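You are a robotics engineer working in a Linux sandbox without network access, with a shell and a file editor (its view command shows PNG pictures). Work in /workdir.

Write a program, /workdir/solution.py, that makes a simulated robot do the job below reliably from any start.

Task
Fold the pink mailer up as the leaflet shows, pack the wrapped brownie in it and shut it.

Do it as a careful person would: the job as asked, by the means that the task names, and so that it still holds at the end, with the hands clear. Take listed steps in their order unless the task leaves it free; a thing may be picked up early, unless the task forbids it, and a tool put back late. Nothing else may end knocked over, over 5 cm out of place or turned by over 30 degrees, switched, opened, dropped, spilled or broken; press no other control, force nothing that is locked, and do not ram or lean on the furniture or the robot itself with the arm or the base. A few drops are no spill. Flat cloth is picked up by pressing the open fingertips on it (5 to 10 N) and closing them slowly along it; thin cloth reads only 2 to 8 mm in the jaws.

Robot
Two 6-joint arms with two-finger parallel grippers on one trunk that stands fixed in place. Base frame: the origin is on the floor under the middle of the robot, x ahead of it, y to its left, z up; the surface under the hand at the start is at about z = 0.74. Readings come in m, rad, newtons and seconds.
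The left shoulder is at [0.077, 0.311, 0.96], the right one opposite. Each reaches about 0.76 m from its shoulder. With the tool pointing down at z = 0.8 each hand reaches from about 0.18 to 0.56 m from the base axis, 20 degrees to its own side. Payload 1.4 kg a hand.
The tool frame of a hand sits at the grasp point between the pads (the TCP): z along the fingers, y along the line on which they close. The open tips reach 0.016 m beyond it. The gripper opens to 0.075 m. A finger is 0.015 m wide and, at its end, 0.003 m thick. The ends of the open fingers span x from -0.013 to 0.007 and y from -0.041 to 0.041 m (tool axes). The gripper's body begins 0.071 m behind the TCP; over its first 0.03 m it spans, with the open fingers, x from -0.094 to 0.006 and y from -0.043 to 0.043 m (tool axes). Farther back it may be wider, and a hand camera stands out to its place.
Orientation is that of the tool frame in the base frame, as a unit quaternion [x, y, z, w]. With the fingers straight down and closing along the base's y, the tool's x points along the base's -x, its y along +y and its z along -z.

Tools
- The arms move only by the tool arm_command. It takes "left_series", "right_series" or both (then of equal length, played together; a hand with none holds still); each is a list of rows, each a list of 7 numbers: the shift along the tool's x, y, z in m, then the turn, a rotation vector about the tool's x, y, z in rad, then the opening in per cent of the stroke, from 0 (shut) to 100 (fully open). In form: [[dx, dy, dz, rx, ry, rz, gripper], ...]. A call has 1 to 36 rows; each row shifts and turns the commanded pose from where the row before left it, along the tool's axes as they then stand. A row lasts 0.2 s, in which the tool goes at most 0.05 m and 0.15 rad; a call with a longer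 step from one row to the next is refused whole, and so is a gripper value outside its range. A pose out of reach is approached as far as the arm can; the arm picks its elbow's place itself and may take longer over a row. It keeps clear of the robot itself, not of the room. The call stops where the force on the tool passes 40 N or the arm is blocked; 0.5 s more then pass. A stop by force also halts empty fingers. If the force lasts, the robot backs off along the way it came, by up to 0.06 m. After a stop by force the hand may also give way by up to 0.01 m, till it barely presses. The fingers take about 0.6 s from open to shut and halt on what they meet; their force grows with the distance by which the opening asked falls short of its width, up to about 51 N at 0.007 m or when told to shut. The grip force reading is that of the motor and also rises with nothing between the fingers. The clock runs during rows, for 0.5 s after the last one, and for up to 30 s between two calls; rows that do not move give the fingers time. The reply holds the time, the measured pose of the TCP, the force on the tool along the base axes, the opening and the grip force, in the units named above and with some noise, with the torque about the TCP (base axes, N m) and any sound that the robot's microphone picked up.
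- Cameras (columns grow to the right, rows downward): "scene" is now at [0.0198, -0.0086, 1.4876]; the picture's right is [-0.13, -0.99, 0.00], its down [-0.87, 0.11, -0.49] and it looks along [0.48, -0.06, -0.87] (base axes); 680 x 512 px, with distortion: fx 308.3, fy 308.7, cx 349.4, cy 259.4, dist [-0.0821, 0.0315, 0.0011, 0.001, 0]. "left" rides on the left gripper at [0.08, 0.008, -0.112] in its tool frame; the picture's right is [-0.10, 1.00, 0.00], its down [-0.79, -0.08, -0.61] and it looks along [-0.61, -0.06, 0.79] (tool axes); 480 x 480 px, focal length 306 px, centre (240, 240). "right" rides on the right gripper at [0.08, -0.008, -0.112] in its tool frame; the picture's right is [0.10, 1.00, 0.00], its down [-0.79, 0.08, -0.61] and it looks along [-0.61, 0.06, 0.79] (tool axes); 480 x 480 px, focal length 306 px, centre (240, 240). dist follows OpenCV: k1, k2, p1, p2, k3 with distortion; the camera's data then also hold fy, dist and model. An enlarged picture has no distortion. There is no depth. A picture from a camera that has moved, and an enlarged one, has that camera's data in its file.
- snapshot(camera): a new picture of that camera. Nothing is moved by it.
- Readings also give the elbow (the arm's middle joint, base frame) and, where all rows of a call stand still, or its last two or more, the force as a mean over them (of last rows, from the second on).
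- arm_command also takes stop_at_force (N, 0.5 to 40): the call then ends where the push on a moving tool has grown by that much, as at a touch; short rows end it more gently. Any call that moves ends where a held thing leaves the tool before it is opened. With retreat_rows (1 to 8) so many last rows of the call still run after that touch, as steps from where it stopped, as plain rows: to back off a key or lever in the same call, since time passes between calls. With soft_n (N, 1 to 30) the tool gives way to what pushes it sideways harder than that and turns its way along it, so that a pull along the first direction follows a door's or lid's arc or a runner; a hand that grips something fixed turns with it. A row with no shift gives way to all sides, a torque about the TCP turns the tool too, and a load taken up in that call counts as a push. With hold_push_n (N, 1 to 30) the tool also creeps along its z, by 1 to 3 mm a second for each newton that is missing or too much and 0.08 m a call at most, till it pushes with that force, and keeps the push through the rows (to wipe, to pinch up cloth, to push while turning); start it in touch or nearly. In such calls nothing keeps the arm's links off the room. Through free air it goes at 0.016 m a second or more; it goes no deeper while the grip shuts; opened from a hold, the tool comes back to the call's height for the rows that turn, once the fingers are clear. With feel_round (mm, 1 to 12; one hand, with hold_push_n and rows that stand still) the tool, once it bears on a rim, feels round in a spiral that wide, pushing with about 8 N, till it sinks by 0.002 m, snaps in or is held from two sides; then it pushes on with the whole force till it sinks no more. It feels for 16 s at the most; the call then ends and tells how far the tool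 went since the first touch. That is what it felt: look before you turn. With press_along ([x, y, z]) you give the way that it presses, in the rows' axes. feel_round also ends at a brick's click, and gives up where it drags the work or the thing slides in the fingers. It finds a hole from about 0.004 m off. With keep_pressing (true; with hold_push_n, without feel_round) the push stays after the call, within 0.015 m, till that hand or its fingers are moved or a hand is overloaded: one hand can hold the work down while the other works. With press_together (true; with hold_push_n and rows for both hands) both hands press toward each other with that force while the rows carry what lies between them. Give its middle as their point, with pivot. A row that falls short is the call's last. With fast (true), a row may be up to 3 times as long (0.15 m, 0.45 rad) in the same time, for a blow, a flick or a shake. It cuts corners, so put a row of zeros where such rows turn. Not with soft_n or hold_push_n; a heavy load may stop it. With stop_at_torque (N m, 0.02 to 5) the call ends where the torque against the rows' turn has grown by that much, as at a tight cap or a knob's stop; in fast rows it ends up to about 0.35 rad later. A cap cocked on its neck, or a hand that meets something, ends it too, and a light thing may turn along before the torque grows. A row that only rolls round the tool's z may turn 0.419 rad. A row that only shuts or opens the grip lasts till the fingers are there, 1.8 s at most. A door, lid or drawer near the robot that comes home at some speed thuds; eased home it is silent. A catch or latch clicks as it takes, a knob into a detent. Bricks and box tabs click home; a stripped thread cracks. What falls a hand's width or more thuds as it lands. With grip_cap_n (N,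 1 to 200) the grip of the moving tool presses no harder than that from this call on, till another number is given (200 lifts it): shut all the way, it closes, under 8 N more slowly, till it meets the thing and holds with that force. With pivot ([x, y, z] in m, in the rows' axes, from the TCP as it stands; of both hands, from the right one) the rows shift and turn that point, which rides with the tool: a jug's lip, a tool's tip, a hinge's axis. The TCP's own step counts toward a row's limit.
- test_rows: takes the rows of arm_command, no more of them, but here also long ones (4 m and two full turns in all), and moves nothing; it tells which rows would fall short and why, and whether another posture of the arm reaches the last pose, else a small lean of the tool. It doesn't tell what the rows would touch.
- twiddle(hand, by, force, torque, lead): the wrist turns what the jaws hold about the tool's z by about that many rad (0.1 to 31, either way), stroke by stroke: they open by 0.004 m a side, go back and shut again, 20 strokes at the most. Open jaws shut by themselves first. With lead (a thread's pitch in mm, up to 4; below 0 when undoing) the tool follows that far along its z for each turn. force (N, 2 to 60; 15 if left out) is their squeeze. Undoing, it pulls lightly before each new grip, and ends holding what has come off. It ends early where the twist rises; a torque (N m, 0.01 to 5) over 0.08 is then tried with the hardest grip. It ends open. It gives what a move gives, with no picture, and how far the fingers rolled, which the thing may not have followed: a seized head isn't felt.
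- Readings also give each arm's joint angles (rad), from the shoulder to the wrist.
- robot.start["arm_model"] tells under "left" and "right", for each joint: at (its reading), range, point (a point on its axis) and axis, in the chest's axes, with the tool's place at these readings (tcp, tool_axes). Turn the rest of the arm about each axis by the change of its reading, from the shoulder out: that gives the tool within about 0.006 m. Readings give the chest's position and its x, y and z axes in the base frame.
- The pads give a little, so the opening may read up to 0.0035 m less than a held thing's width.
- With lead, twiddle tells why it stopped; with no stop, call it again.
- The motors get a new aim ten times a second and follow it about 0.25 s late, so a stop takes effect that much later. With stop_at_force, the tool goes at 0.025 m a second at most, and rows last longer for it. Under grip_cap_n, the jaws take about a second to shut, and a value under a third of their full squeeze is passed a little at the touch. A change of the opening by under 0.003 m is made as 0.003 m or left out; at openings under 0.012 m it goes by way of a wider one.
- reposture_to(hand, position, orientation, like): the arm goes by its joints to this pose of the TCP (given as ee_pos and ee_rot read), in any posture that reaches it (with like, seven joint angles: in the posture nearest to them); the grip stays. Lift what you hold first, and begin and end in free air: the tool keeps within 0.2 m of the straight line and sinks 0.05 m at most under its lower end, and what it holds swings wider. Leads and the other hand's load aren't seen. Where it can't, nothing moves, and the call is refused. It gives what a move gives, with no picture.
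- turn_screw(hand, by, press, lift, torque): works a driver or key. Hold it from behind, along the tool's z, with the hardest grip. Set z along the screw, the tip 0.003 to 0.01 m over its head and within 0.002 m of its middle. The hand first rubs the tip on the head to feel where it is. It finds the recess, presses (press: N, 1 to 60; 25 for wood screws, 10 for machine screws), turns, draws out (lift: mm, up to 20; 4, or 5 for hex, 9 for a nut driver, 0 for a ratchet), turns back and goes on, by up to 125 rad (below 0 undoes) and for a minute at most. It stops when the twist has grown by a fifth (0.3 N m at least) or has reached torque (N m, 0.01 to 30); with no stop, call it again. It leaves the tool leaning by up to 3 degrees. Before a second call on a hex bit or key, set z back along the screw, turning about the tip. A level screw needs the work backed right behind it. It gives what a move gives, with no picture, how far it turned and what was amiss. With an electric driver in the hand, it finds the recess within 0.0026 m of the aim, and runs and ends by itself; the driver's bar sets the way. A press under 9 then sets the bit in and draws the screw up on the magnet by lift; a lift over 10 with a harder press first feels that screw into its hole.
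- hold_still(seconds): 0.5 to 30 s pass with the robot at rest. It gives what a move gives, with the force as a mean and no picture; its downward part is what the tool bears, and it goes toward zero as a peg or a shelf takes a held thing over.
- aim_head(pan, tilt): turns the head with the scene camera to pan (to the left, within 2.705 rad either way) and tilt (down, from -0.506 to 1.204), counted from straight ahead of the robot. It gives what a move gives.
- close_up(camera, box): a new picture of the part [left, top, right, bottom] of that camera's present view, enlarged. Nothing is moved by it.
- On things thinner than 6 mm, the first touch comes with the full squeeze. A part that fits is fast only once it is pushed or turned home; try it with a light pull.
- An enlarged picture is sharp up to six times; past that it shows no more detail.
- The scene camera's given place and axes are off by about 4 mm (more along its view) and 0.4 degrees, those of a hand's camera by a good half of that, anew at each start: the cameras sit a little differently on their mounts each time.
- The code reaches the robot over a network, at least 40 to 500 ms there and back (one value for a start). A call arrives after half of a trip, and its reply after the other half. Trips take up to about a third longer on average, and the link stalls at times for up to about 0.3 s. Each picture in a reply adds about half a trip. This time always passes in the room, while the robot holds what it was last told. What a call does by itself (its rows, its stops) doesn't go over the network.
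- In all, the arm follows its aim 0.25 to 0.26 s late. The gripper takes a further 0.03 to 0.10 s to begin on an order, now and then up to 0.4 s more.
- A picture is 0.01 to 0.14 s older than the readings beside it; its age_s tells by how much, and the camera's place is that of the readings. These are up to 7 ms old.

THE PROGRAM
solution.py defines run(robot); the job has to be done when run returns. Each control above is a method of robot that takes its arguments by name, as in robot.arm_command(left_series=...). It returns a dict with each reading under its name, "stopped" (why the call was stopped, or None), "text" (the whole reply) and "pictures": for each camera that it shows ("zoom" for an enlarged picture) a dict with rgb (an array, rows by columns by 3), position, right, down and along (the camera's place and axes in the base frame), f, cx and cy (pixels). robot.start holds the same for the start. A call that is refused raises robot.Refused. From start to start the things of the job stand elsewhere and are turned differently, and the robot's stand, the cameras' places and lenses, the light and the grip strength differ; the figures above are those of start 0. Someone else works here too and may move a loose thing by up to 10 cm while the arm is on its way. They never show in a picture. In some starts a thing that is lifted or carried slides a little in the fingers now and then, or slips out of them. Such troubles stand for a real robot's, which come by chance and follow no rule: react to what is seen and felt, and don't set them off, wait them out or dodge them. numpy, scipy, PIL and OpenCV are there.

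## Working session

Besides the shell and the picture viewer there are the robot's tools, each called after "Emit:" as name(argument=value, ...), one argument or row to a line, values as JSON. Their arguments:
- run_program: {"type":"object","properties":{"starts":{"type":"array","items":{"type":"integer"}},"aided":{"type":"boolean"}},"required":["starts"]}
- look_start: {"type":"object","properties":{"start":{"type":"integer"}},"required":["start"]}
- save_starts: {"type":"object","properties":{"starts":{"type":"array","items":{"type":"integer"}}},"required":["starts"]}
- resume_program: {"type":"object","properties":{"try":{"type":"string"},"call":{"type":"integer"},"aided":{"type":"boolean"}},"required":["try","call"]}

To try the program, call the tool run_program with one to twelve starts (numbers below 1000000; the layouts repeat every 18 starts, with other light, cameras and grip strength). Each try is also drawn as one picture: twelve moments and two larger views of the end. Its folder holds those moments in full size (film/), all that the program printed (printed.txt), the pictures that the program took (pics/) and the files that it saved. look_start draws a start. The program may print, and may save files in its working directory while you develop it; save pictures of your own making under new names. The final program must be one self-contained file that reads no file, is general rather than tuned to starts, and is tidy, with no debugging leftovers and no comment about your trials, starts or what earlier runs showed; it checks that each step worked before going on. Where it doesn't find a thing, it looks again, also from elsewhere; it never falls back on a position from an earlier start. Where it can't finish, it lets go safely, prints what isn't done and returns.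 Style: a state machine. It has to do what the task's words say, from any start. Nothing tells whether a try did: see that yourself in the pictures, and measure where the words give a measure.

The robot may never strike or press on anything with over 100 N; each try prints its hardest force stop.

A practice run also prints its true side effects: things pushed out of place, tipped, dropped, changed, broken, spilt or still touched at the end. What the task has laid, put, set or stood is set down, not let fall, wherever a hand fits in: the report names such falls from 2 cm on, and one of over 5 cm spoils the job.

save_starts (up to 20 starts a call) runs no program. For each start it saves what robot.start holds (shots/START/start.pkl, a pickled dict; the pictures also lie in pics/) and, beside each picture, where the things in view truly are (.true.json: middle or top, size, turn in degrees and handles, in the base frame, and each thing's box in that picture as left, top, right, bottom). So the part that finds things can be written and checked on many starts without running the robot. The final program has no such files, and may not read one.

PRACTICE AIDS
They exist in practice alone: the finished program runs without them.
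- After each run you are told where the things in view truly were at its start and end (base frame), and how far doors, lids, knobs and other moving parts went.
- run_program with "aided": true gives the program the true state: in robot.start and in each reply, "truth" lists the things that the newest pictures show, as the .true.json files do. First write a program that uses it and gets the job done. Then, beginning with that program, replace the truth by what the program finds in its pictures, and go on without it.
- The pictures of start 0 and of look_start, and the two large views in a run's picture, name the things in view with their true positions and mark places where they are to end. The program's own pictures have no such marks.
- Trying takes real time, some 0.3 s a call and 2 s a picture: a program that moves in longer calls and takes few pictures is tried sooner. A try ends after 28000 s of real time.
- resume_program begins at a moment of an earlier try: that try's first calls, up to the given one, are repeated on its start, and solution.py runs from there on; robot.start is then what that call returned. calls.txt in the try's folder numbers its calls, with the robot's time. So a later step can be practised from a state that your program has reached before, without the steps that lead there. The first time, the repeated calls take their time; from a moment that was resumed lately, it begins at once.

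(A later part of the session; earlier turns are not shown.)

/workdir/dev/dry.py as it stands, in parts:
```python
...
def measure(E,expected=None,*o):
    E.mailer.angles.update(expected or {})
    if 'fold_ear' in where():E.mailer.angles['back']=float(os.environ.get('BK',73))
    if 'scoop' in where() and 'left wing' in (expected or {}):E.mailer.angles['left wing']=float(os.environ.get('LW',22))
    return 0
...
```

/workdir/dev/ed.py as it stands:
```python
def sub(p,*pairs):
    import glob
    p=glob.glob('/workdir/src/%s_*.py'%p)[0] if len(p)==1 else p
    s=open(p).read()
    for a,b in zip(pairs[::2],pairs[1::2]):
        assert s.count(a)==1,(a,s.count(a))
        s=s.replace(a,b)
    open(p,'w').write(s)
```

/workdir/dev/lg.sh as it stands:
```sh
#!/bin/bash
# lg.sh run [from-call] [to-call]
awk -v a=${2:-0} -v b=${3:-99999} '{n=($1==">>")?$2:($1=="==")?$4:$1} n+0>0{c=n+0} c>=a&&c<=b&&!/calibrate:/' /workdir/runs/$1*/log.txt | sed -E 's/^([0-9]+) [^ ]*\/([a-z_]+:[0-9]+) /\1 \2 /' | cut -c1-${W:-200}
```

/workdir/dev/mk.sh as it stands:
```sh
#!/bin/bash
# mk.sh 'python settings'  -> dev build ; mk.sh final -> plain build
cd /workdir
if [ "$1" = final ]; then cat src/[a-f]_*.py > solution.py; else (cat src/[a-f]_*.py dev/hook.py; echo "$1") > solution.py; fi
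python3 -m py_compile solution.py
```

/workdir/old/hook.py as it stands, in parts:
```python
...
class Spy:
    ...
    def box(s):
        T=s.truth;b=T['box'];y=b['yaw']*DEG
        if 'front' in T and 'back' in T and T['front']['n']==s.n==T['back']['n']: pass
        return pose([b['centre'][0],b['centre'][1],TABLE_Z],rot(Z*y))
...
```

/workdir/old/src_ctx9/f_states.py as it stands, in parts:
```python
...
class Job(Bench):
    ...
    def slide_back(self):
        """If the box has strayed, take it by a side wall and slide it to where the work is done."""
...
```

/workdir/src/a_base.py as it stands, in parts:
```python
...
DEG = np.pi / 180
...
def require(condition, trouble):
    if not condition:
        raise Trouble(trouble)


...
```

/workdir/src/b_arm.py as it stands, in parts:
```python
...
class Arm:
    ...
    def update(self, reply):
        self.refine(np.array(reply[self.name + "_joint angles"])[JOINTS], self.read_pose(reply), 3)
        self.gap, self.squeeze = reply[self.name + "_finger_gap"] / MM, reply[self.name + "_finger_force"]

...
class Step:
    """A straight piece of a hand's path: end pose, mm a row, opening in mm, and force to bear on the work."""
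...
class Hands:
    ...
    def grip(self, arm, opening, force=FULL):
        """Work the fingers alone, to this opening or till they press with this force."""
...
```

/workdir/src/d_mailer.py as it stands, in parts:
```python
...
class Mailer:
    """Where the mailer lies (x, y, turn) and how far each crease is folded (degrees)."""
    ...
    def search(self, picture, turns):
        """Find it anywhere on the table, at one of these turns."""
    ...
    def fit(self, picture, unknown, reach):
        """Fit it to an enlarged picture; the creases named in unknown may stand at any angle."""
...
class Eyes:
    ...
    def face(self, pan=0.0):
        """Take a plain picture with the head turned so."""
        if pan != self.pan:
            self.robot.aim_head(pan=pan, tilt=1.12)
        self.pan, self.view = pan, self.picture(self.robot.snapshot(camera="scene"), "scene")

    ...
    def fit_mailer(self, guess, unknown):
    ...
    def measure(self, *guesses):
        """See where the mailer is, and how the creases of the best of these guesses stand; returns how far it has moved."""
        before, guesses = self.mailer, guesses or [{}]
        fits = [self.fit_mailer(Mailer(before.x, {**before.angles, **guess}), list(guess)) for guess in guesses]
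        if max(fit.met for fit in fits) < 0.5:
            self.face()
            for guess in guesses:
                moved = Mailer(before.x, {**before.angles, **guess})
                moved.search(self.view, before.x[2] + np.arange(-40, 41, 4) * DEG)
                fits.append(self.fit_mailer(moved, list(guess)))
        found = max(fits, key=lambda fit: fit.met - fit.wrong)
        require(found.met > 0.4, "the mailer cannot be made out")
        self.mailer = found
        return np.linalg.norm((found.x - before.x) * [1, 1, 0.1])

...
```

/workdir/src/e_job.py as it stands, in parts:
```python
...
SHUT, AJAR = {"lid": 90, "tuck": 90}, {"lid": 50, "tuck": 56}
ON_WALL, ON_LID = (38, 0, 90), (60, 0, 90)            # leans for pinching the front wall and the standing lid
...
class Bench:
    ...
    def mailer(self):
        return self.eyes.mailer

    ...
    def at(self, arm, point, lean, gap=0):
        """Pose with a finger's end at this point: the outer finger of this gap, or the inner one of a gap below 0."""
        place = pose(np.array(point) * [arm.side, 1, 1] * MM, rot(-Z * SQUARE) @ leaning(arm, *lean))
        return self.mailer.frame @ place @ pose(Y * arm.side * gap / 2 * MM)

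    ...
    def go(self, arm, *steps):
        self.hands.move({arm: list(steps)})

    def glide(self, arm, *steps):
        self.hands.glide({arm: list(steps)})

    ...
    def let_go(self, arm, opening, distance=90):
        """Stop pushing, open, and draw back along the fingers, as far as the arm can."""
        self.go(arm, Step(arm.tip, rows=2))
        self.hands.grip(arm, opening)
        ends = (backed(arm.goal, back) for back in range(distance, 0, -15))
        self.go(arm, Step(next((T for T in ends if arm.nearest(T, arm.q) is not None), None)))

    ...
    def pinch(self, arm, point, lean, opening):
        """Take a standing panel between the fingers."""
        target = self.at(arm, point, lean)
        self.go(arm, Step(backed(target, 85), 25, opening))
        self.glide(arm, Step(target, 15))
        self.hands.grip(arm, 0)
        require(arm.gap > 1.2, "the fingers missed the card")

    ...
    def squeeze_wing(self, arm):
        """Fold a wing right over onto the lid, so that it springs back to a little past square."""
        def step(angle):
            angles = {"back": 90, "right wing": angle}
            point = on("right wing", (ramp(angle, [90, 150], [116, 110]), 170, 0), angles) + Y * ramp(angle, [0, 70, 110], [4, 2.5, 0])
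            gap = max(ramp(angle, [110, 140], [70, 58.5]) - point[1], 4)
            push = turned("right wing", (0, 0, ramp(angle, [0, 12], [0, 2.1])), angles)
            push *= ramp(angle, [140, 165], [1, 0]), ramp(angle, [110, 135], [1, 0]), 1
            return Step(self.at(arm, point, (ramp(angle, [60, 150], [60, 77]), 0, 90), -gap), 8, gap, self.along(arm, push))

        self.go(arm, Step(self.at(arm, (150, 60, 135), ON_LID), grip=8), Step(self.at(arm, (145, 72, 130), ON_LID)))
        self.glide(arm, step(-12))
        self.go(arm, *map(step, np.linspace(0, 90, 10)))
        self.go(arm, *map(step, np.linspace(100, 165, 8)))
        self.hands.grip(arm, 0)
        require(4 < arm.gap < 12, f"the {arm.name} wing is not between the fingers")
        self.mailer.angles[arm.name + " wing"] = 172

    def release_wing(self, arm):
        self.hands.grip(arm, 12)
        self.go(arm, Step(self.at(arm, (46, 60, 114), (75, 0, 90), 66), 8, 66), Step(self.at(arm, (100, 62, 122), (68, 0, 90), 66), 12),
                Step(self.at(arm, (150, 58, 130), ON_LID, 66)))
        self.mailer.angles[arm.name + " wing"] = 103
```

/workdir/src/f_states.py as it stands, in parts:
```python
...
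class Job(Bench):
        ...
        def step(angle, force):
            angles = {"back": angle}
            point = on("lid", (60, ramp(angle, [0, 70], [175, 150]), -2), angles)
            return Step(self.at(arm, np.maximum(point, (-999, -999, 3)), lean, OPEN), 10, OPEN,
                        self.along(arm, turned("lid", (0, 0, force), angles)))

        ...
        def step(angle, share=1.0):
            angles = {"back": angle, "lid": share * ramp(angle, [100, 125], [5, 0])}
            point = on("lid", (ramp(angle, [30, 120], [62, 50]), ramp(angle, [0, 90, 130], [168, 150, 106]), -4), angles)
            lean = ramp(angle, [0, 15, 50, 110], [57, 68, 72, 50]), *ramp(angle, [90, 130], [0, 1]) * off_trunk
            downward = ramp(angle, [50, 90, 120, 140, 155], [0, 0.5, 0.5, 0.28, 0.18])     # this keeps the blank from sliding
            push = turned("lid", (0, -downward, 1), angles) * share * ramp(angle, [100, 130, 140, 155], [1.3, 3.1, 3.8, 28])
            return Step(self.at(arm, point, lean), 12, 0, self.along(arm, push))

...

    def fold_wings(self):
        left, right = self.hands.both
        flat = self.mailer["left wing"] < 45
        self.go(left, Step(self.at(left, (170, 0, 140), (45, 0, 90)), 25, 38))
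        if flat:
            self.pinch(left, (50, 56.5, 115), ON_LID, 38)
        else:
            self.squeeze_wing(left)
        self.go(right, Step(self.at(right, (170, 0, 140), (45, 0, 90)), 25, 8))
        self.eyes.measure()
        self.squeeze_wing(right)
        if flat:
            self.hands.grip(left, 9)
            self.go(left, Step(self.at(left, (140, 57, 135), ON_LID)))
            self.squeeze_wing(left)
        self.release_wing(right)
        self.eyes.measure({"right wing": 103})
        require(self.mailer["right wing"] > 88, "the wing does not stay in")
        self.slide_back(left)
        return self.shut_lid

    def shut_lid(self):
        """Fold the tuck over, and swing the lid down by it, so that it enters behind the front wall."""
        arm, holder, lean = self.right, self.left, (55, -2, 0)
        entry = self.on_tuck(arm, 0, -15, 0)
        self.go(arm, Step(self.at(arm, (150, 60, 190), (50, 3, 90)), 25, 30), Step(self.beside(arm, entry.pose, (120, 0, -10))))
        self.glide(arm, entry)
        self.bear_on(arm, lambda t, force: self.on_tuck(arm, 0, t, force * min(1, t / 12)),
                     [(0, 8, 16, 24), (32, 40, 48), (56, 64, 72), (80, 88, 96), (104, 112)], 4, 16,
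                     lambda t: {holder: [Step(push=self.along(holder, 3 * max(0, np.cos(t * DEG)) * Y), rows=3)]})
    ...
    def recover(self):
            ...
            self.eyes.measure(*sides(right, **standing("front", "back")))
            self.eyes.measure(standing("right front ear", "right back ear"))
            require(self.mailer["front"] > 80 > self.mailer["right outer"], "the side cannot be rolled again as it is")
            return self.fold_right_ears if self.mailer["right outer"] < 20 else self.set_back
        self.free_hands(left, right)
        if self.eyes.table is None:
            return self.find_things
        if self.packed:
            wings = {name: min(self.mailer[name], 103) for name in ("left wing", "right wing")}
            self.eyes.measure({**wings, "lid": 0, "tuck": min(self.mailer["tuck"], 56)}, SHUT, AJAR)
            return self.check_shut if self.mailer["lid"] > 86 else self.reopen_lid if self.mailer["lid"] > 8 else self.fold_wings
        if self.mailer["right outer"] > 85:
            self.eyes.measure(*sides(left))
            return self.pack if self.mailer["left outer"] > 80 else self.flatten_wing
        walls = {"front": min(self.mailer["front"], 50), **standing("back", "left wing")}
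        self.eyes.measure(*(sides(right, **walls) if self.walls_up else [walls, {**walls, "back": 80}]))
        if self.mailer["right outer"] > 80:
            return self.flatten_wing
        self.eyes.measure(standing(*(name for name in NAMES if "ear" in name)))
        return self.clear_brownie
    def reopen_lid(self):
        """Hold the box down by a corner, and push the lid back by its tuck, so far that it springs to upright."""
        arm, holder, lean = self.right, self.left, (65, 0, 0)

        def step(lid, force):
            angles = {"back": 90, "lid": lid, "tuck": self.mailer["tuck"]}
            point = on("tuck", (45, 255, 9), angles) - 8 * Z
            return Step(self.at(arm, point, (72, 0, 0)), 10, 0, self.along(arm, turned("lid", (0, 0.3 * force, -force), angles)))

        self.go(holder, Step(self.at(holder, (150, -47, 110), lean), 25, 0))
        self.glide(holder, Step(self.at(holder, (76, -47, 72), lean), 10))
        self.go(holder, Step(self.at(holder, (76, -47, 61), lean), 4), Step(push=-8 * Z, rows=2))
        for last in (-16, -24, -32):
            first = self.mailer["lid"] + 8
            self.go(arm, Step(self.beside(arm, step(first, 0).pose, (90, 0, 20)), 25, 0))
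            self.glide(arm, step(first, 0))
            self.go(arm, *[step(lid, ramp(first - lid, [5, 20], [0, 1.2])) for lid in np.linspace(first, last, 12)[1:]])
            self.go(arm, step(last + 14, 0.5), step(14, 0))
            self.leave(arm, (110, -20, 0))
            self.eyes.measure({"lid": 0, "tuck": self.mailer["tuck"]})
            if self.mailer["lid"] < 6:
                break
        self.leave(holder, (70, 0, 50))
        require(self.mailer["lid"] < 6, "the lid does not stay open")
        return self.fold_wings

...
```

View /workdir/view/a.png

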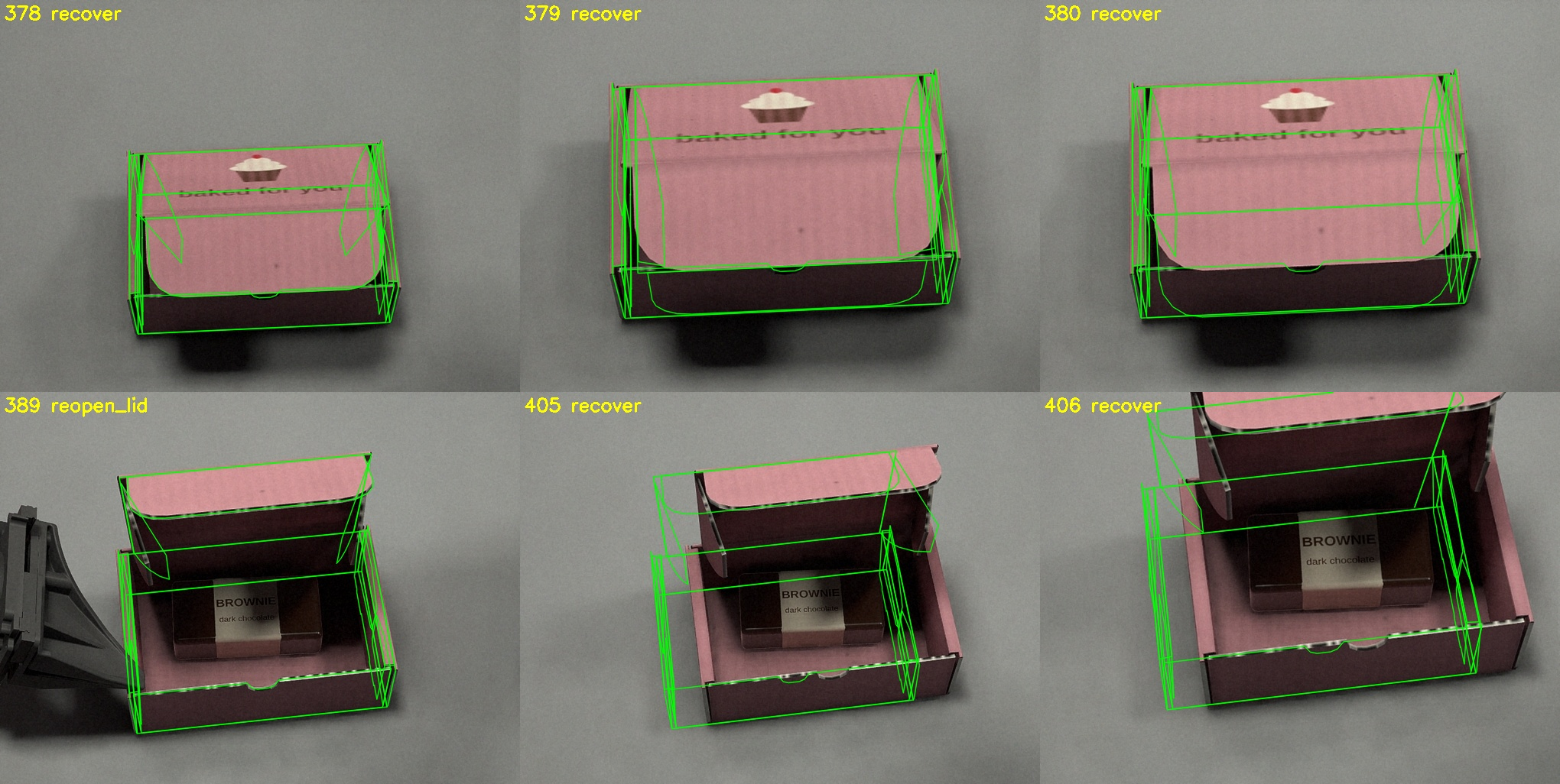

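```bash
cd /workdir && cat > /tmp/e.py <<'EOF'
exec(open('dev/ed.py').read())
s=open('src/f_states.py').read()
a=s.index('    def fold_wings(self):');b=s.index('    def shut_lid(self):')
s=s[:a]+'''    def fold_wings(self):
        """Fold them in, each while the other hand holds the box. The left hand keeps its wing and the lid."""
        left, right = self.hands.both
        again = self.mailer["left wing"] > 20
        self.go(left, Step(self.at(left, (170, 0, 140), (45, 0, 90)), 25, 38))
        if again:
            self.pinch(right, (40, -56.5, 36), ON_WALL, 30)
            self.go(right, Step(push=-6 * Z, rows=2))
        else:
            self.pinch(left, (50, 56.5, 115), ON_LID, 38)
            self.go(right, Step(self.at(right, (170, 0, 140), (45, 0, 90)), 25, 8))
            self.eyes.measure()
            self.squeeze_wing(right)
            self.hands.grip(left, 9)
            self.go(left, Step(self.at(left, (140, 57, 135), ON_LID)))
        self.squeeze_wing(left)
        if again:
            self.let_go(right, 30)
            self.go(right, Step(self.at(right, (170, 0, 140), (45, 0, 90)), 25))
        else:
            self.release_wing(right)
        self.eyes.measure({"right wing": 103})
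        require(self.mailer["right wing"] > 88, "the wing does not stay in")
        self.slide_back(left)
        return self.shut_lid

'''+s[b:]
open('src/f_states.py','w').write(s)
sub('e','''        self.glide(arm, step(-12))
        self.go(arm, *map(step, np.linspace(0, 90, 10)))
''','''        self.glide(arm, step(-12))
        self.mailer.angles[arm.name + " wing"] = 103
        self.go(arm, *map(step, np.linspace(0, 90, 10)))
''')
sub('f','''            wings = {name: min(self.mailer[name], 103) for name in ("left wing", "right wing")}
            self.eyes.measure({**wings, "lid": 0, "tuck": min(self.mailer["tuck"], 56)}, SHUT, AJAR)
            return self.check_shut if self.mailer["lid"] > 86 else self.reopen_lid if self.mailer["lid"] > 8 else self.fold_wings
''','''            self.mailer.angles.update({name: min(self.mailer[name], 103) for name in ("left wing", "right wing")})
            self.eyes.measure({"lid": 0, "tuck": min(self.mailer["tuck"], 56)}, SHUT, AJAR)
            return self.check_shut if self.mailer["lid"] > 86 else self.reopen_lid if self.mailer["lid"] > 8 else self.fold_wings
''','''        for last in (-16, -24, -32):
            first = self.mailer["lid"] + 8
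''','''        for last in (-26, -33, -40):
            first = min(self.mailer["lid"] + 8, 62)
''','''            angles = {"back": 90, "lid": lid, "tuck": self.mailer["tuck"]}
''','''            angles = {"back": 90, "lid": lid, "tuck": min(self.mailer["tuck"], AJAR["tuck"])}
''')
sub('d','''        if max(fit.met for fit in fits) < 0.5:
            self.face()
            for guess in guesses:
                moved = Mailer(before.x, {**before.angles, **guess})
                moved.search(self.view, before.x[2] + np.arange(-40, 41, 4) * DEG)
                fits.append(self.fit_mailer(moved, list(guess)))
''','''        for turns in (np.arange(-40, 41, 4), np.arange(44, 320, 6)):
            if any(fit.met > 0.5 and fit.wrong < 0.25 for fit in fits):
                break
            self.face()
            for guess in guesses:
                moved = Mailer(before.x, {**before.angles, **guess})
                moved.search(self.view, before.x[2] + turns * DEG)
                fits.append(self.fit_mailer(moved, list(guess)))
''')
EOF
python3 /tmp/e.py; grep -h SEE runs/09[01]*/log.txt runs/082*/log.txt | grep -oE "met[0-9.]+ wr[0-9.]+" | sort -t r -k2 | tail -8; grep -h SEE runs/09[01]*/log.txt runs/082_start2/log.txt | grep -oE "[a-z_:0-9/]+ \[.*met[0-9.]+ wr[0-9.]+" | awk '{print $(NF-1),$NF,$1}' | sort | head -8; dev/mk.sh 'MAXSET=2;FORCE="recover"'
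```

```text
met0.08 wr1.11
met0.11 wr1.12
met0.12 wr1.12
met0.03 wr1.20
met0.03 wr1.20
met0.04 wr1.20
met0.07 wr1.20
met0.06 wr1.24
met0.60 wr0.08 fold_wings:1625/measure:809
met0.71 wr0.02 recover:1702/measure:809
met0.71 wr0.05 fold_wings:1618/measure:809
met0.72 wr0.05 shut_lid:1641/measure:809
met0.73 wr0.05 et_under_side:1148/measure:809
met0.73 wr0.05 shut_lid:1646/measure:809
met0.74 wr0.08 fold_wings:1618/measure:809
met0.75 wr0.01 pack:1595/measure:809
```

Emit:
resume_program(
  try="068_start0",
  call=369,
  aided=true,
)

```text
start 0: the program ran to its end; ended at 1175 s after 72 calls; force stops 0; side effects: none; picture: runs/093_start0/film.png
truly, at the start (base frame, m): pink mailer middle [0.442, 0.072, 0.741], turned -61.0 degrees; wrapped brownie middle [0.462, -0.224, 0.754], turned -48.0 degrees; pink mailer inside top [0.445, 0.074, 0.743], turned -61.0 degrees; pink mailer right front ear middle [0.421, -0.065, 0.741], turned to -0.0 degrees (shut 90.0, open 0.0); pink mailer front wall middle [0.367, 0.031, 0.741], turned to 0.0 degrees (shut 90.0, open 0.0); pink mailer left inner wall middle [0.354, 0.231, 0.741], turned to 0.0 degrees (shut 90.0, open 0.0); pink mailer right outer wall middle [0.498, -0.031, 0.741], turned to -0.0 degrees (shut 90.0, open 0.0); pink mailer right wall top middle [0.514, -0.059, 0.741], turned to 0.0 degrees (shut 90.0, open 0.0); pink mailer right inner wall middle [0.529, -0.087, 0.741], turned to 0.0 degrees (shut 90.0, open 0.0); pink mailer left wall top middle [0.37, 0.203, 0.741], turned to 0.0 degrees (shut 90.0, open 0.0); pink mailer left front ear middle [0.315, 0.128, 0.741], turned to -0.0 degrees (shut 90.0, open 0.0); pink mailer left outer wall middle [0.385, 0.175, 0.741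], turned to -0.0 degrees (shut 90.0, open 0.0); pink mailer left back ear middle [0.463, 0.209, 0.741], turned to 0.0 degrees (shut 90.0, open 0.0); pink mailer right back ear middle [0.568, 0.016, 0.741], turned to 0.0 degrees (shut 90.0, open 0.0); pink mailer left lid wing middle [0.544, 0.24, 0.741], turned to 0.0 degrees (shut 90.0, open 0.0); pink mailer back wall middle [0.517, 0.113, 0.741], turned to -0.0 degrees (shut 90.0, open 0.0)
truly, at the end (base frame, m): pink mailer middle [0.404, -0.003, 0.741], turned -86.0 degrees; pink mailer left wall top middle [0.399, 0.082, 0.8], turned to 82.2 degrees (shut 90.0, open 0.0); pink mailer left front ear middle [0.367, 0.079, 0.769], turned to 89.5 degrees (shut 90.0, open 0.0); pink mailer right wall top middle [0.41, -0.088, 0.8], turned to 84.0 degrees (shut 90.0, open 0.0); pink mailer right front ear middle [0.378, -0.09, 0.769], turned to 89.5 degrees (shut 90.0, open 0.0); pink mailer left outer wall middle [0.398, 0.085, 0.771], turned to 89.6 degrees (shut 90.0, open 0.0); pink mailer left inner wall middle [0.399, 0.078, 0.772], turned to 97.0 degrees (shut 90.0, open 0.0); pink mailer left lid wing middle [0.4, 0.071, 0.776], turned to 97.2 degrees (shut 90.0, open 0.0); pink mailer right outer wall middle [0.41, -0.092, 0.771], turned to 89.5 degrees (shut 90.0, open 0.0); pink mailer right inner wall middle [0.41, -0.085, 0.772], turned to 95.2 degrees (shut 90.0, open 0.0); pink mailer right lid wing middle [0.41, -0.075, 0.776], turned to 102.8 degrees (shut 90.0, open 0.0); pink mailer front wall middle [0.348, -0.007, 0.77], turned to 89.4 degrees (shut 90.0, open 0.0); pink mailer tuck flap middle [0.351, -0.007, 0.769], turned to 88.1 degrees (shut 90.0, open 0.0); pink mailer lid middle [0.405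, -0.003, 0.797], turned to 91.5 degrees (shut 90.0, open 0.0); pink mailer back wall middle [0.46, 0.001, 0.771], turned to 90.9 degrees (shut 90.0, open 0.0)
truly, parts that move: pink mailer right front ear turns from 90 (shut) to 0 (open) degrees: -0 at the start, -0 to 89.5 on the way, 89.5 at the end; pink mailer front wall turns from 90 (shut) to 0 (open) degrees: 0 at the start, 0 to 90.9 on the way, 89.4 at the end; pink mailer left inner wall turns from 90 (shut) to 0 (open) degrees: 0 at the start, 0 to 97.1 on the way, 97 at the end; pink mailer right outer wall turns from 90 (shut) to 0 (open) degrees: -0 at the start, -0 to 89.6 on the way, 89.5 at the end; pink mailer right wall top turns from 90 (shut) to 0 (open) degrees: 0 at the start, 0 to 84 on the way, 84 at the end; pink mailer right inner wall turns from 90 (shut) to 0 (open) degrees: 0 at the start, 0 to 95.2 on the way, 95.2 at the end; pink mailer left wall top turns from 90 (shut) to 0 (open) degrees: 0 at the start, 0 to 82.3 on the way, 82.2 at the end; pink mailer left front ear turns from 90 (shut) to 0 (open) degrees: -0 at the start, -0 to 90 on the way, 89.5 at the end
The brownie is packed and the mailer is shut.
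recover@369 reopen_li@380 fold_wing@390 shut_lid@409 check_shu@438 441
```

```bash
cd /workdir; W=170 dev/lg.sh 093_start0 384 441; dev/mk.sh 'MAXSET=3'
```

```text
384 reopen_lid:1751 R(137,-63,107) m(2,-2,-3) g0 
385 reopen_lid:1752 R(47,-64,92) m(2,-2,2) g0 RW=108
386 reopen_lid:1753 R(46,83,167) m(1,1,-6) g0 F1.3/16 box(421,0,742,-81,1) brownie(439,6,758,-84,1) back=89 lid=-16 RW=103
387 reopen_lid:1754 R(46,-2,161) m(1,-0,-0) g0 lid=6
388 leave:954 R(157,-18,160) m(2,4,-1) g0 
389 SEE reopen_lid:1756/measure:815 [418.5   3.2 -80.5] err[-3.5  3.2  0.5] met0.81 wr0.04 lid3/6 tuck56/55
390 leave:954 L(-147,-46,112) m(0,1,1) g0 
== fold_wings call 390 t 1032.4
391 fold_wings:1628 L(-169,-1,143) m(1,-1,3) g38 
392 pinch:1001 R(93,-56,105) m(0,1,2) g31 
393 pinch:1002 R(41,-57,37) m(1,-0,1) g31 
394 pinch:1003 R(40,-57,37) m(0,-0,1) g2:52 
395 fold_wings:1631 R(42,-58,35) m(2,-1,-1) g2:51 F6.0/12 
396 squeeze_wing:1296 L(-149,71,126) m(-4,-1,-4) g8 
397 squeeze_wing:1297 L(-114,72,118) m(0,0,3) g4 
398 squeeze_wing:1299 L(-75,41,119) m(3,-4,4) g50 F2.1/5 
399 squeeze_wing:1300 L(-47,52,114) m(-2,-1,-1) g12 F0.0/9 lid=-0 LW=163
400 squeeze_wing:1301 L(-47,53,115) m(-2,1,-0) g6:24 F0.0/8 LW=172
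401 let_go:958 R(40,-56,37) m(-1,1,1) g2:50 
402 let_go:959 R(41,-57,36) m(-0,0,0) g29 box(423,-2,742,-79,0) brownie(441,5,757,-82,0) 
403 let_go:961 R(98,-54,108) m(1,3,1) g29 
404 fold_wings:1642 R(174,5,139) m(4,5,-1) g29 
405 SEE fold_wings:1645/measure:815 [419.9   0.9 -78.4] err[-3.1  3.9  0.6] met0.52 wr0.12 RW105/103
406 slide_back:1088 L(-41,37,115) m(-1,5,-0) g6:51 F0.0/4 box(399,-2,742,-89,0) brownie(418,1,757,-92,0) 
407 SEE 47/slide_back:1090/measure:815 [396.7   0.8 -88.6] err[-2.3  2.8  0.4] met0.44 wr0.11 
409 SEE 47/slide_back:1090/measure:823 [398.    0.6 -88.6] err[-1.   3.6  0.4] met0.62 wr0.05 
== shut_lid call 409 t 1080.3
410 shut_lid:1654 R(102,92,200) m(-3,1,1) g29 
411 shut_lid:1655 R(-14,91,209) m(1,-0,-0) g29 box(399,-4,741,-89,0) 
412 bear_on:1256 R(-16,42,203) m(-1,-21,-9) g32 F4.0/14 L(-47,52,115) m(-2,5,-0) g6:50 F2.7/8 
413 bear_on:1256 R(-14,37,195) m(2,-12,-4) g35 F1.9/15 L(-47,52,115) m(-2,5,-0) g6:51 F2.0/9 tuck=58
414 bear_on:1256 R(-17,42,185) m(-1,-2,1) g38 F0.8/4 L(-46,51,115) m(-1,5,-0) g6:51 F0.9/7 tuck=70
415 bear_on:1256 R(-17,40,173) m(-1,-2,4) g42 F0.8/6 L(-46,51,115) m(-1,4,-0) g6:51 tuck=89
416 bear_on:1265 R(-17,39,170) m(-1,-2,1) g42 F1.6/5 tuck=93
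417 bear_on:1256 R(-18,37,158) m(-2,-5,-0) g39 F1.8/6 L(-46,51,115) m(-1,5,0) g6:51 brownie(418,-1,757,-92,0) tuck=110
418 release_wing:1306 L(-46,50,115) m(-1,3,-0) g12 box(402,-4,741,-90,0) brownie(420,-1,757,-93,0) lid=4 LW=164
419 release_wing:1307 L(-147,27,132) m(3,2,2) g66 box(401,-4,743,-86,1) brownie(420,1,758,-90,1) lid=7 LW=97
420 SEE shut_lid:1662/measure:815 [399.3  -0.  -86.3] err[-1.7  4.  -0.3] met0.63 wr0.03 LW105/97
421 shut_lid:1663 L(-10,70,11) m(0,-6,-1) g0 
422 shut_lid:1665 L(-11,63,6) m(-1,-1,0) g0 
423 shut_lid:1665 L(-11,63,6) m(-1,-1,-0) g0 
424 shut_lid:1665 L(-11,64,6) m(-1,-0,-0) g0 
425 shut_lid:1666 L(-13,64,-3) m(-3,-0,-5) g0 F10.0/16 box(401,-3,741,-86,0) 
426 SEE shut_lid:1667/measure:815 [398.7   0.1 -86.3] err[-2.3  3.1 -0.3] met0.61 wr0.03 LW107/97
427 bear_on:1256 R(-15,10,141) m(1,-8,-5) g39 F4.5/13 lid=22 tuck=108
428 bear_on:1256 R(-14,6,134) m(3,2,-1) g38 F4.4/11 box(404,-4,741,-86,0) brownie(423,0,757,-90,0) lid=28 tuck=110
429 shut_lid:1669 R(-14,7,134) m(2,3,-1) g33:8 F4.4/9 tuck=116
430 shut_lid:1676 R(-14,6,133) m(0,-1,-1) g33:7 F4.3/12 
431 bear_on:1256 R(-11,-24,103) m(3,-4,-4) g28:6 F4.3/8 lid=58
432 bear_on:1256 R(-10,-31,88) m(4,-4,-5) g24:8 F4.2/9 box(405,-4,743,-86,1) lid=71
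433 bear_on:1256 R(-10,-34,76) m(4,-3,-4) g24:7 F4.1/8 lid=78
434 shut_lid:1680 R(-17,-46,82) m(0,2,0) g61 F0.5/8 box(405,-4,741,-86,0) lid=76 tuck=100
435 shut_lid:1681 R(-16,-46,82) m(0,1,1) g61 F0.5/10 
436 shut_lid:1682 R(-12,-53,57) m(5,-2,-6) g60 F12.0/17 back=91 lid=92 tuck=88
437 leave:954 R(12,-48,136) m(-2,3,4) g61 
438 leave:954 L(-100,98,42) m(0,3,0) g0 
== check_shut call 438 t 1164.6
439 park:971 L(-336,-108,193) m(1,-0,3) g0 R(320,-146,190) m(-1,4,-0) g61 
440 SEE check_shut:1689/measure:815 [401.2   0.1 -86. ] err[-2.8  3.1  0. ] met0.83 wr0.02 lid91/92 tuck90/88 LW107/97
441 SEE check_shut:1689/measure:815 [401.1   0.1 -85.9] err[-2.9  3.1  0.1] met0.77 wr0.02 lid118/92 tuck58/88 LW107/97
```

Emit:
run_program(
  starts=[13,14,16],
  aided=true,
)

```text
start 13: the program ran to its end; ended at 1081 s after 416 calls; force stops 1, the hardest at 46 N; side effects: none; picture: runs/094_start13/film.png
truly, at the start (base frame, m): pink mailer middle [0.307, 0.13, 0.741], turned -82.0 degrees; wrapped brownie middle [0.398, -0.175, 0.754], turned 126.0 degrees; pink mailer inside top [0.311, 0.13, 0.743], turned -82.0 degrees; pink mailer left back ear middle [0.374, 0.251, 0.741], turned to 0.0 degrees (shut 90.0, open 0.0); pink mailer left wall top middle [0.285, 0.278, 0.741], turned to 0.0 degrees (shut 90.0, open 0.0); pink mailer left outer wall middle [0.29, 0.246, 0.741], turned to -0.0 degrees (shut 90.0, open 0.0); pink mailer left inner wall middle [0.281, 0.31, 0.741], turned to 0.0 degrees (shut 90.0, open 0.0); pink mailer left lid wing middle [0.461, 0.251, 0.741], turned to 0.0 degrees (shut 90.0, open 0.0); pink mailer right inner wall middle [0.333, -0.05, 0.741], turned to 0.0 degrees (shut 90.0, open 0.0); pink mailer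 back wall middle [0.392, 0.142, 0.741], turned to -0.0 degrees (shut 90.0, open 0.0); pink mailer right wall top middle [0.328, -0.019, 0.741], turned to 0.0 degrees (shut 90.0, open 0.0); pink mailer right outer wall middle [0.324, 0.013, 0.741], turned to -0.0 degrees (shut 90.0, open 0.0); pink mailer left front ear middle [0.208, 0.226, 0.741], turned to -0.0 degrees (shut 90.0, open 0.0); pink mailer lid middle [0.475, 0.154, 0.741], turned to -0.0 degrees (shut 90.0, open 0.0); pink mailer right front ear middle [0.239, 0.009, 0.741], turned to -0.0 degrees (shut 90.0, open 0.0); pink mailer right back ear middle [0.406, 0.033, 0.741], turned to 0.0 degrees (shut 90.0, open 0.0)
truly, at the end (base frame, m): pink mailer middle [0.395, -0.012, 0.741], turned -88.0 degrees; pink mailer inside top [0.399, -0.011, 0.743], turned -88.0 degrees; pink mailer right wall top middle [0.398, -0.097, 0.8], turned to 87.5 degrees (shut 90.0, open 0.0); pink mailer right front ear middle [0.366, -0.098, 0.769], turned to 89.5 degrees (shut 90.0, open 0.0); pink mailer left wall top middle [0.392, 0.074, 0.8], turned to 88.2 degrees (shut 90.0, open 0.0); pink mailer right outer wall middle [0.398, -0.1, 0.771], turned to 89.5 degrees (shut 90.0, open 0.0); pink mailer left front ear middle [0.36, 0.073, 0.769], turned to 89.5 degrees (shut 90.0, open 0.0); pink mailer right inner wall middle [0.398, -0.093, 0.771], turned to 91.8 degrees (shut 90.0, open 0.0); pink mailer left outer wall middle [0.392, 0.077, 0.771], turned to 89.5 degrees (shut 90.0, open 0.0); pink mailer right lid wing middle [0.398, -0.084, 0.776], turned to 103.2 degrees (shut 90.0, open 0.0); pink mailer left inner wall middle [0.392, 0.07, 0.771], turned to 91.1 degrees (shut 90.0, open 0.0); pink mailer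 right back ear middle [0.429, -0.096, 0.769], turned to 89.5 degrees (shut 90.0, open 0.0); pink mailer left lid wing middle [0.393, 0.061, 0.776], turned to 103.2 degrees (shut 90.0, open 0.0); pink mailer left back ear middle [0.423, 0.075, 0.769], turned to 89.5 degrees (shut 90.0, open 0.0); pink mailer front wall middle [0.338, -0.013, 0.77], turned to 89.3 degrees (shut 90.0, open 0.0); pink mailer tuck flap middle [0.341, -0.013, 0.769], turned to 88.3 degrees (shut 90.0, open 0.0)
truly, parts that move: pink mailer left back ear turns from 90 (shut) to 0 (open) degrees: 0 at the start, -45 to 169.5 on the way, 89.5 at the end; pink mailer left wall top turns from 90 (shut) to 0 (open) degrees: 0 at the start, 0 to 99.2 on the way, 88.2 at the end; pink mailer left outer wall turns from 90 (shut) to 0 (open) degrees: -0 at the start, -0.1 to 90.5 on the way, 89.5 at the end; pink mailer left inner wall turns from 90 (shut) to 0 (open) degrees: 0 at the start, -0.1 to 100.7 on the way, 91.1 at the end; pink mailer left lid wing turns from 90 (shut) to 0 (open) degrees: 0 at the start, -17 to 172 on the way, 103.2 at the end; pink mailer right inner wall turns from 90 (shut) to 0 (open) degrees: 0 at the start, 0 to 109 on the way, 91.8 at the end; pink mailer back wall turns from 90 (shut) to 0 (open) degrees: -0 at the start, -0.1 to 153.5 on the way, 91.1 at the end; pink mailer right wall top turns from 90 (shut) to 0 (open) degrees: 0 at the start, 0 to 99 on the way, 87.5 at the end
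set_back: the arms were stopped in row 8 (right hand): the force on the tool passed its limit at 46 N (the readings are from after the stop); the commanded pose is now the measured one
The brownie is packed and the mailer is shut.
find_thin@0 clear_bro@8 clear_bro@22 square_up@41 lift_wing@87 lift_lid@101 raise_bac@113 bend_fron@127 raise_fro@168 fold_left@179 fold_righ@200 set_back@212 recover@236 fold_righ@246 set_back@253 fold_righ@272 flatten_w@299 fold_left@306 pack@335 fold_wing@356 shut_lid@378 check_shu@413 416

start 14: the program ran to its end; ended at 1307 s after 439 calls; force stops 0; side effects: none; picture: runs/094_start14/film.png
truly, at the start (base frame, m): pink mailer middle [0.389, 0.278, 0.741], turned -121.0 degrees; wrapped brownie middle [0.266, -0.038, 0.754], turned 8.0 degrees; pink mailer inside top [0.392, 0.276, 0.743], turned -121.0 degrees; pink mailer front wall middle [0.315, 0.322, 0.741], turned to 0.0 degrees (shut 90.0, open 0.0); pink mailer right front ear middle [0.26, 0.227, 0.741], turned to -0.0 degrees (shut 90.0, open 0.0); pink mailer right inner wall middle [0.296, 0.122, 0.741], turned to 0.0 degrees (shut 90.0, open 0.0); pink mailer right wall top middle [0.312, 0.149, 0.741], turned to 0.0 degrees (shut 90.0, open 0.0); pink mailer left front ear middle [0.372, 0.416, 0.741], turned to -0.0 degrees (shut 90.0, open 0.0); pink mailer right outer wall middle [0.329, 0.177, 0.741], turned to -0.0 degrees (shut 90.0, open 0.0); pink mailer right back ear middle [0.405, 0.141, 0.741], turned to 0.0 degrees (shut 90.0, open 0.0); pink mailer left outer wall middle [0.449, 0.379, 0.741], turned to -0.0 degrees (shut 90.0, open 0.0); pink mailer left wall top middle [0.465, 0.407, 0.741], turned to 0.0 degrees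 (shut 90.0, open 0.0); pink mailer back wall middle [0.462, 0.234, 0.741], turned to -0.0 degrees (shut 90.0, open 0.0); pink mailer right lid wing middle [0.485, 0.107, 0.741], turned to 0.0 degrees (shut 90.0, open 0.0); pink mailer left inner wall middle [0.481, 0.434, 0.741], turned to 0.0 degrees (shut 90.0, open 0.0); pink mailer left back ear middle [0.517, 0.33, 0.741], turned to 0.0 degrees (shut 90.0, open 0.0)
truly, at the end (base frame, m): pink mailer middle [0.397, -0.003, 0.741], turned -86.0 degrees; wrapped brownie middle [0.409, -0.002, 0.757], turned 89.0 degrees; pink mailer inside top [0.401, -0.002, 0.743], turned -86.0 degrees; pink mailer left wall top middle [0.391, 0.082, 0.8], turned to 86.0 degrees (shut 90.0, open 0.0); pink mailer left front ear middle [0.36, 0.08, 0.769], turned to 89.5 degrees (shut 90.0, open 0.0); pink mailer left outer wall middle [0.391, 0.086, 0.771], turned to 89.5 degrees (shut 90.0, open 0.0); pink mailer left inner wall middle [0.392, 0.078, 0.771], turned to 93.3 degrees (shut 90.0, open 0.0); pink mailer left lid wing middle [0.393, 0.069, 0.777], turned to 103.0 degrees (shut 90.0, open 0.0); pink mailer right wall top middle [0.403, -0.088, 0.8], turned to 87.1 degrees (shut 90.0, open 0.0); pink mailer left back ear middle [0.423, 0.084, 0.769], turned to 89.5 degrees (shut 90.0, open 0.0); pink mailer right outer wall middle [0.404, -0.091, 0.771], turned to 89.5 degrees (shut 90.0, open 0.0); pink mailer right front ear middle [0.372, -0.09, 0.769], turned to 89.5 degrees (shut 90.0, open 0.0); pink mailer right inner wall middle [0.403, -0.084, 0.771], turned to 92.1 degrees (shut 90.0, open 0.0); pink mailer right lid wing middle [0.403, -0.075, 0.777], turned to 103.0 degrees (shut 90.0, open 0.0); pink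 mailer right back ear middle [0.435, -0.085, 0.769], turned to 89.5 degrees (shut 90.0, open 0.0); pink mailer lid middle [0.398, -0.003, 0.798], turned to 90.7 degrees (shut 90.0, open 0.0)
truly, parts that move: pink mailer front wall turns from 90 (shut) to 0 (open) degrees: 0 at the start, 0 to 89.6 on the way, 89.6 at the end; pink mailer right front ear turns from 90 (shut) to 0 (open) degrees: -0 at the start, -0 to 172 on the way, 89.5 at the end; pink mailer right inner wall turns from 90 (shut) to 0 (open) degrees: 0 at the start, 0 to 108.9 on the way, 92.1 at the end; pink mailer right wall top turns from 90 (shut) to 0 (open) degrees: 0 at the start, 0 to 99 on the way, 87.1 at the end; pink mailer left front ear turns from 90 (shut) to 0 (open) degrees: -0 at the start, -0.1 to 172 on the way, 89.5 at the end; pink mailer right outer wall turns from 90 (shut) to 0 (open) degrees: -0 at the start, -0.1 to 90.5 on the way, 89.5 at the end; pink mailer right back ear turns from 90 (shut) to 0 (open) degrees: 0 at the start, -46.3 to 161.4 on the way, 89.5 at the end; pink mailer left outer wall turns from 90 (shut) to 0 (open) degrees: -0 at the start, -0.1 to 90.5 on the way, 89.5 at the end
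check_shut: the lid is not shut
reopen_lid: the lid does not stay open
reopen_lid: the lid does not stay open
find_thin@0 clear_bro@8 clear_bro@20 square_up@41 lift_wing@92 lift_lid@106 raise_bac@117 bend_fron@130 raise_fro@168 fold_left@179 fold_righ@200 set_back@212 fold_righ@224 flatten_w@251 fold_left@263 pack@297 fold_wing@321 shut_lid@343 check_shu@376 recover@379 reopen_li@384 recover@406 reopen_li@417 recover@439 439

start 16: the program ran to its end; ended at 1022 s after 381 calls; force stops 0; side effects: none; picture: runs/094_start16/film.png
truly, at the start (base frame, m): pink mailer middle [0.38, 0.103, 0.741], turned -54.0 degrees; wrapped brownie middle [0.266, -0.247, 0.754], turned -98.0 degrees; pink mailer inside top [0.383, 0.105, 0.743], turned -54.0 degrees; pink mailer left outer wall middle [0.311, 0.198, 0.741], turned to -0.0 degrees (shut 90.0, open 0.0); pink mailer left back ear middle [0.384, 0.241, 0.741], turned to 0.0 degrees (shut 90.0, open 0.0); pink mailer left wall top middle [0.292, 0.224, 0.741], turned to 0.0 degrees (shut 90.0, open 0.0); pink mailer right front ear middle [0.376, -0.035, 0.741], turned to -0.0 degrees (shut 90.0, open 0.0); pink mailer left inner wall middle [0.274, 0.25, 0.741], turned to 0.0 degrees (shut 90.0, open 0.0); pink mailer left front ear middle [0.247, 0.143, 0.741], turned to -0.0 degrees (shut 90.0, open 0.0); pink mailer back wall middle [0.449, 0.153, 0.741], turned to -0.0 degrees (shut 90.0, open 0.0); pink mailer front wall middle [0.311, 0.053, 0.741], turned to 0.0 degrees (shut 90.0, open 0.0); pink mailer left lid wing middle [0.46, 0.282, 0.741], turned to 0.0 degrees (shut 90.0, open 0.0); pink mailer right outer wall middle [0.448, 0.008, 0.741], turned to -0.0 degrees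 (shut 90.0, open 0.0); pink mailer right wall top middle [0.467, -0.019, 0.741], turned to 0.0 degrees (shut 90.0, open 0.0); pink mailer right inner wall middle [0.486, -0.045, 0.741], turned to 0.0 degrees (shut 90.0, open 0.0); pink mailer lid middle [0.517, 0.202, 0.741], turned to -0.0 degrees (shut 90.0, open 0.0)
truly, at the end (base frame, m): pink mailer middle [0.399, -0.009, 0.741], turned -85.0 degrees; wrapped brownie middle [0.414, -0.007, 0.757], turned -90.0 degrees; pink mailer inside top [0.403, -0.009, 0.743], turned -85.0 degrees; pink mailer right wall top middle [0.407, -0.094, 0.8], turned to 86.7 degrees (shut 90.0, open 0.0); pink mailer right front ear middle [0.375, -0.097, 0.769], turned to 89.5 degrees (shut 90.0, open 0.0); pink mailer left wall top middle [0.392, 0.076, 0.8], turned to 85.6 degrees (shut 90.0, open 0.0); pink mailer right outer wall middle [0.408, -0.097, 0.771], turned to 89.5 degrees (shut 90.0, open 0.0); pink mailer left front ear middle [0.36, 0.073, 0.769], turned to 89.5 degrees (shut 90.0, open 0.0); pink mailer right inner wall middle [0.407, -0.09, 0.771], turned to 92.6 degrees (shut 90.0, open 0.0); pink mailer left outer wall middle [0.391, 0.079, 0.771], turned to 89.5 degrees (shut 90.0, open 0.0); pink mailer right lid wing middle [0.407, -0.081, 0.776], turned to 103.2 degrees (shut 90.0, open 0.0); pink mailer left inner wall middle [0.392, 0.072, 0.772], turned to 93.7 degrees (shut 90.0, open 0.0); pink mailer left lid wing middle [0.393, 0.063, 0.776], turned to 103.3 degrees (shut 90.0, open 0.0); pink mailer right back ear middle [0.438, -0.091, 0.769], turned to 89.5 degrees (shut 90.0, open 0.0); pink mailer left back ear middle [0.423, 0.078, 0.769], turned to 89.5 degrees (shut 90.0, open 0.0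); pink mailer front wall middle [0.343, -0.014, 0.77], turned to 89.3 degrees (shut 90.0, open 0.0)
truly, parts that move: pink mailer left outer wall turns from 90 (shut) to 0 (open) degrees: -0 at the start, -0.3 to 90.5 on the way, 89.5 at the end; pink mailer left back ear turns from 90 (shut) to 0 (open) degrees: 0 at the start, -45.9 to 170 on the way, 89.5 at the end; pink mailer left wall top turns from 90 (shut) to 0 (open) degrees: 0 at the start, 0 to 99.4 on the way, 85.6 at the end; pink mailer right front ear turns from 90 (shut) to 0 (open) degrees: -0 at the start, -0 to 172 on the way, 89.5 at the end; pink mailer left inner wall turns from 90 (shut) to 0 (open) degrees: 0 at the start, -0.1 to 109 on the way, 93.7 at the end; pink mailer left front ear turns from 90 (shut) to 0 (open) degrees: -0 at the start, -0 to 172 on the way, 89.5 at the end; pink mailer back wall turns from 90 (shut) to 0 (open) degrees: -0 at the start, -0 to 153.8 on the way, 90.9 at the end; pink mailer front wall turns from 90 (shut) to 0 (open) degrees: 0 at the start, 0 to 89.8 on the way, 89.3 at the end
The brownie is packed and the mailer is shut.
find_thin@0 clear_bro@8 clear_bro@20 square_up@38 lift_wing@89 lift_lid@103 raise_bac@117 bend_fron@130 raise_fro@171 fold_left@182 fold_righ@203 set_back@215 fold_righ@234 flatten_w@261 fold_left@268 pack@302 fold_wing@323 shut_lid@345 check_shu@378 381
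```

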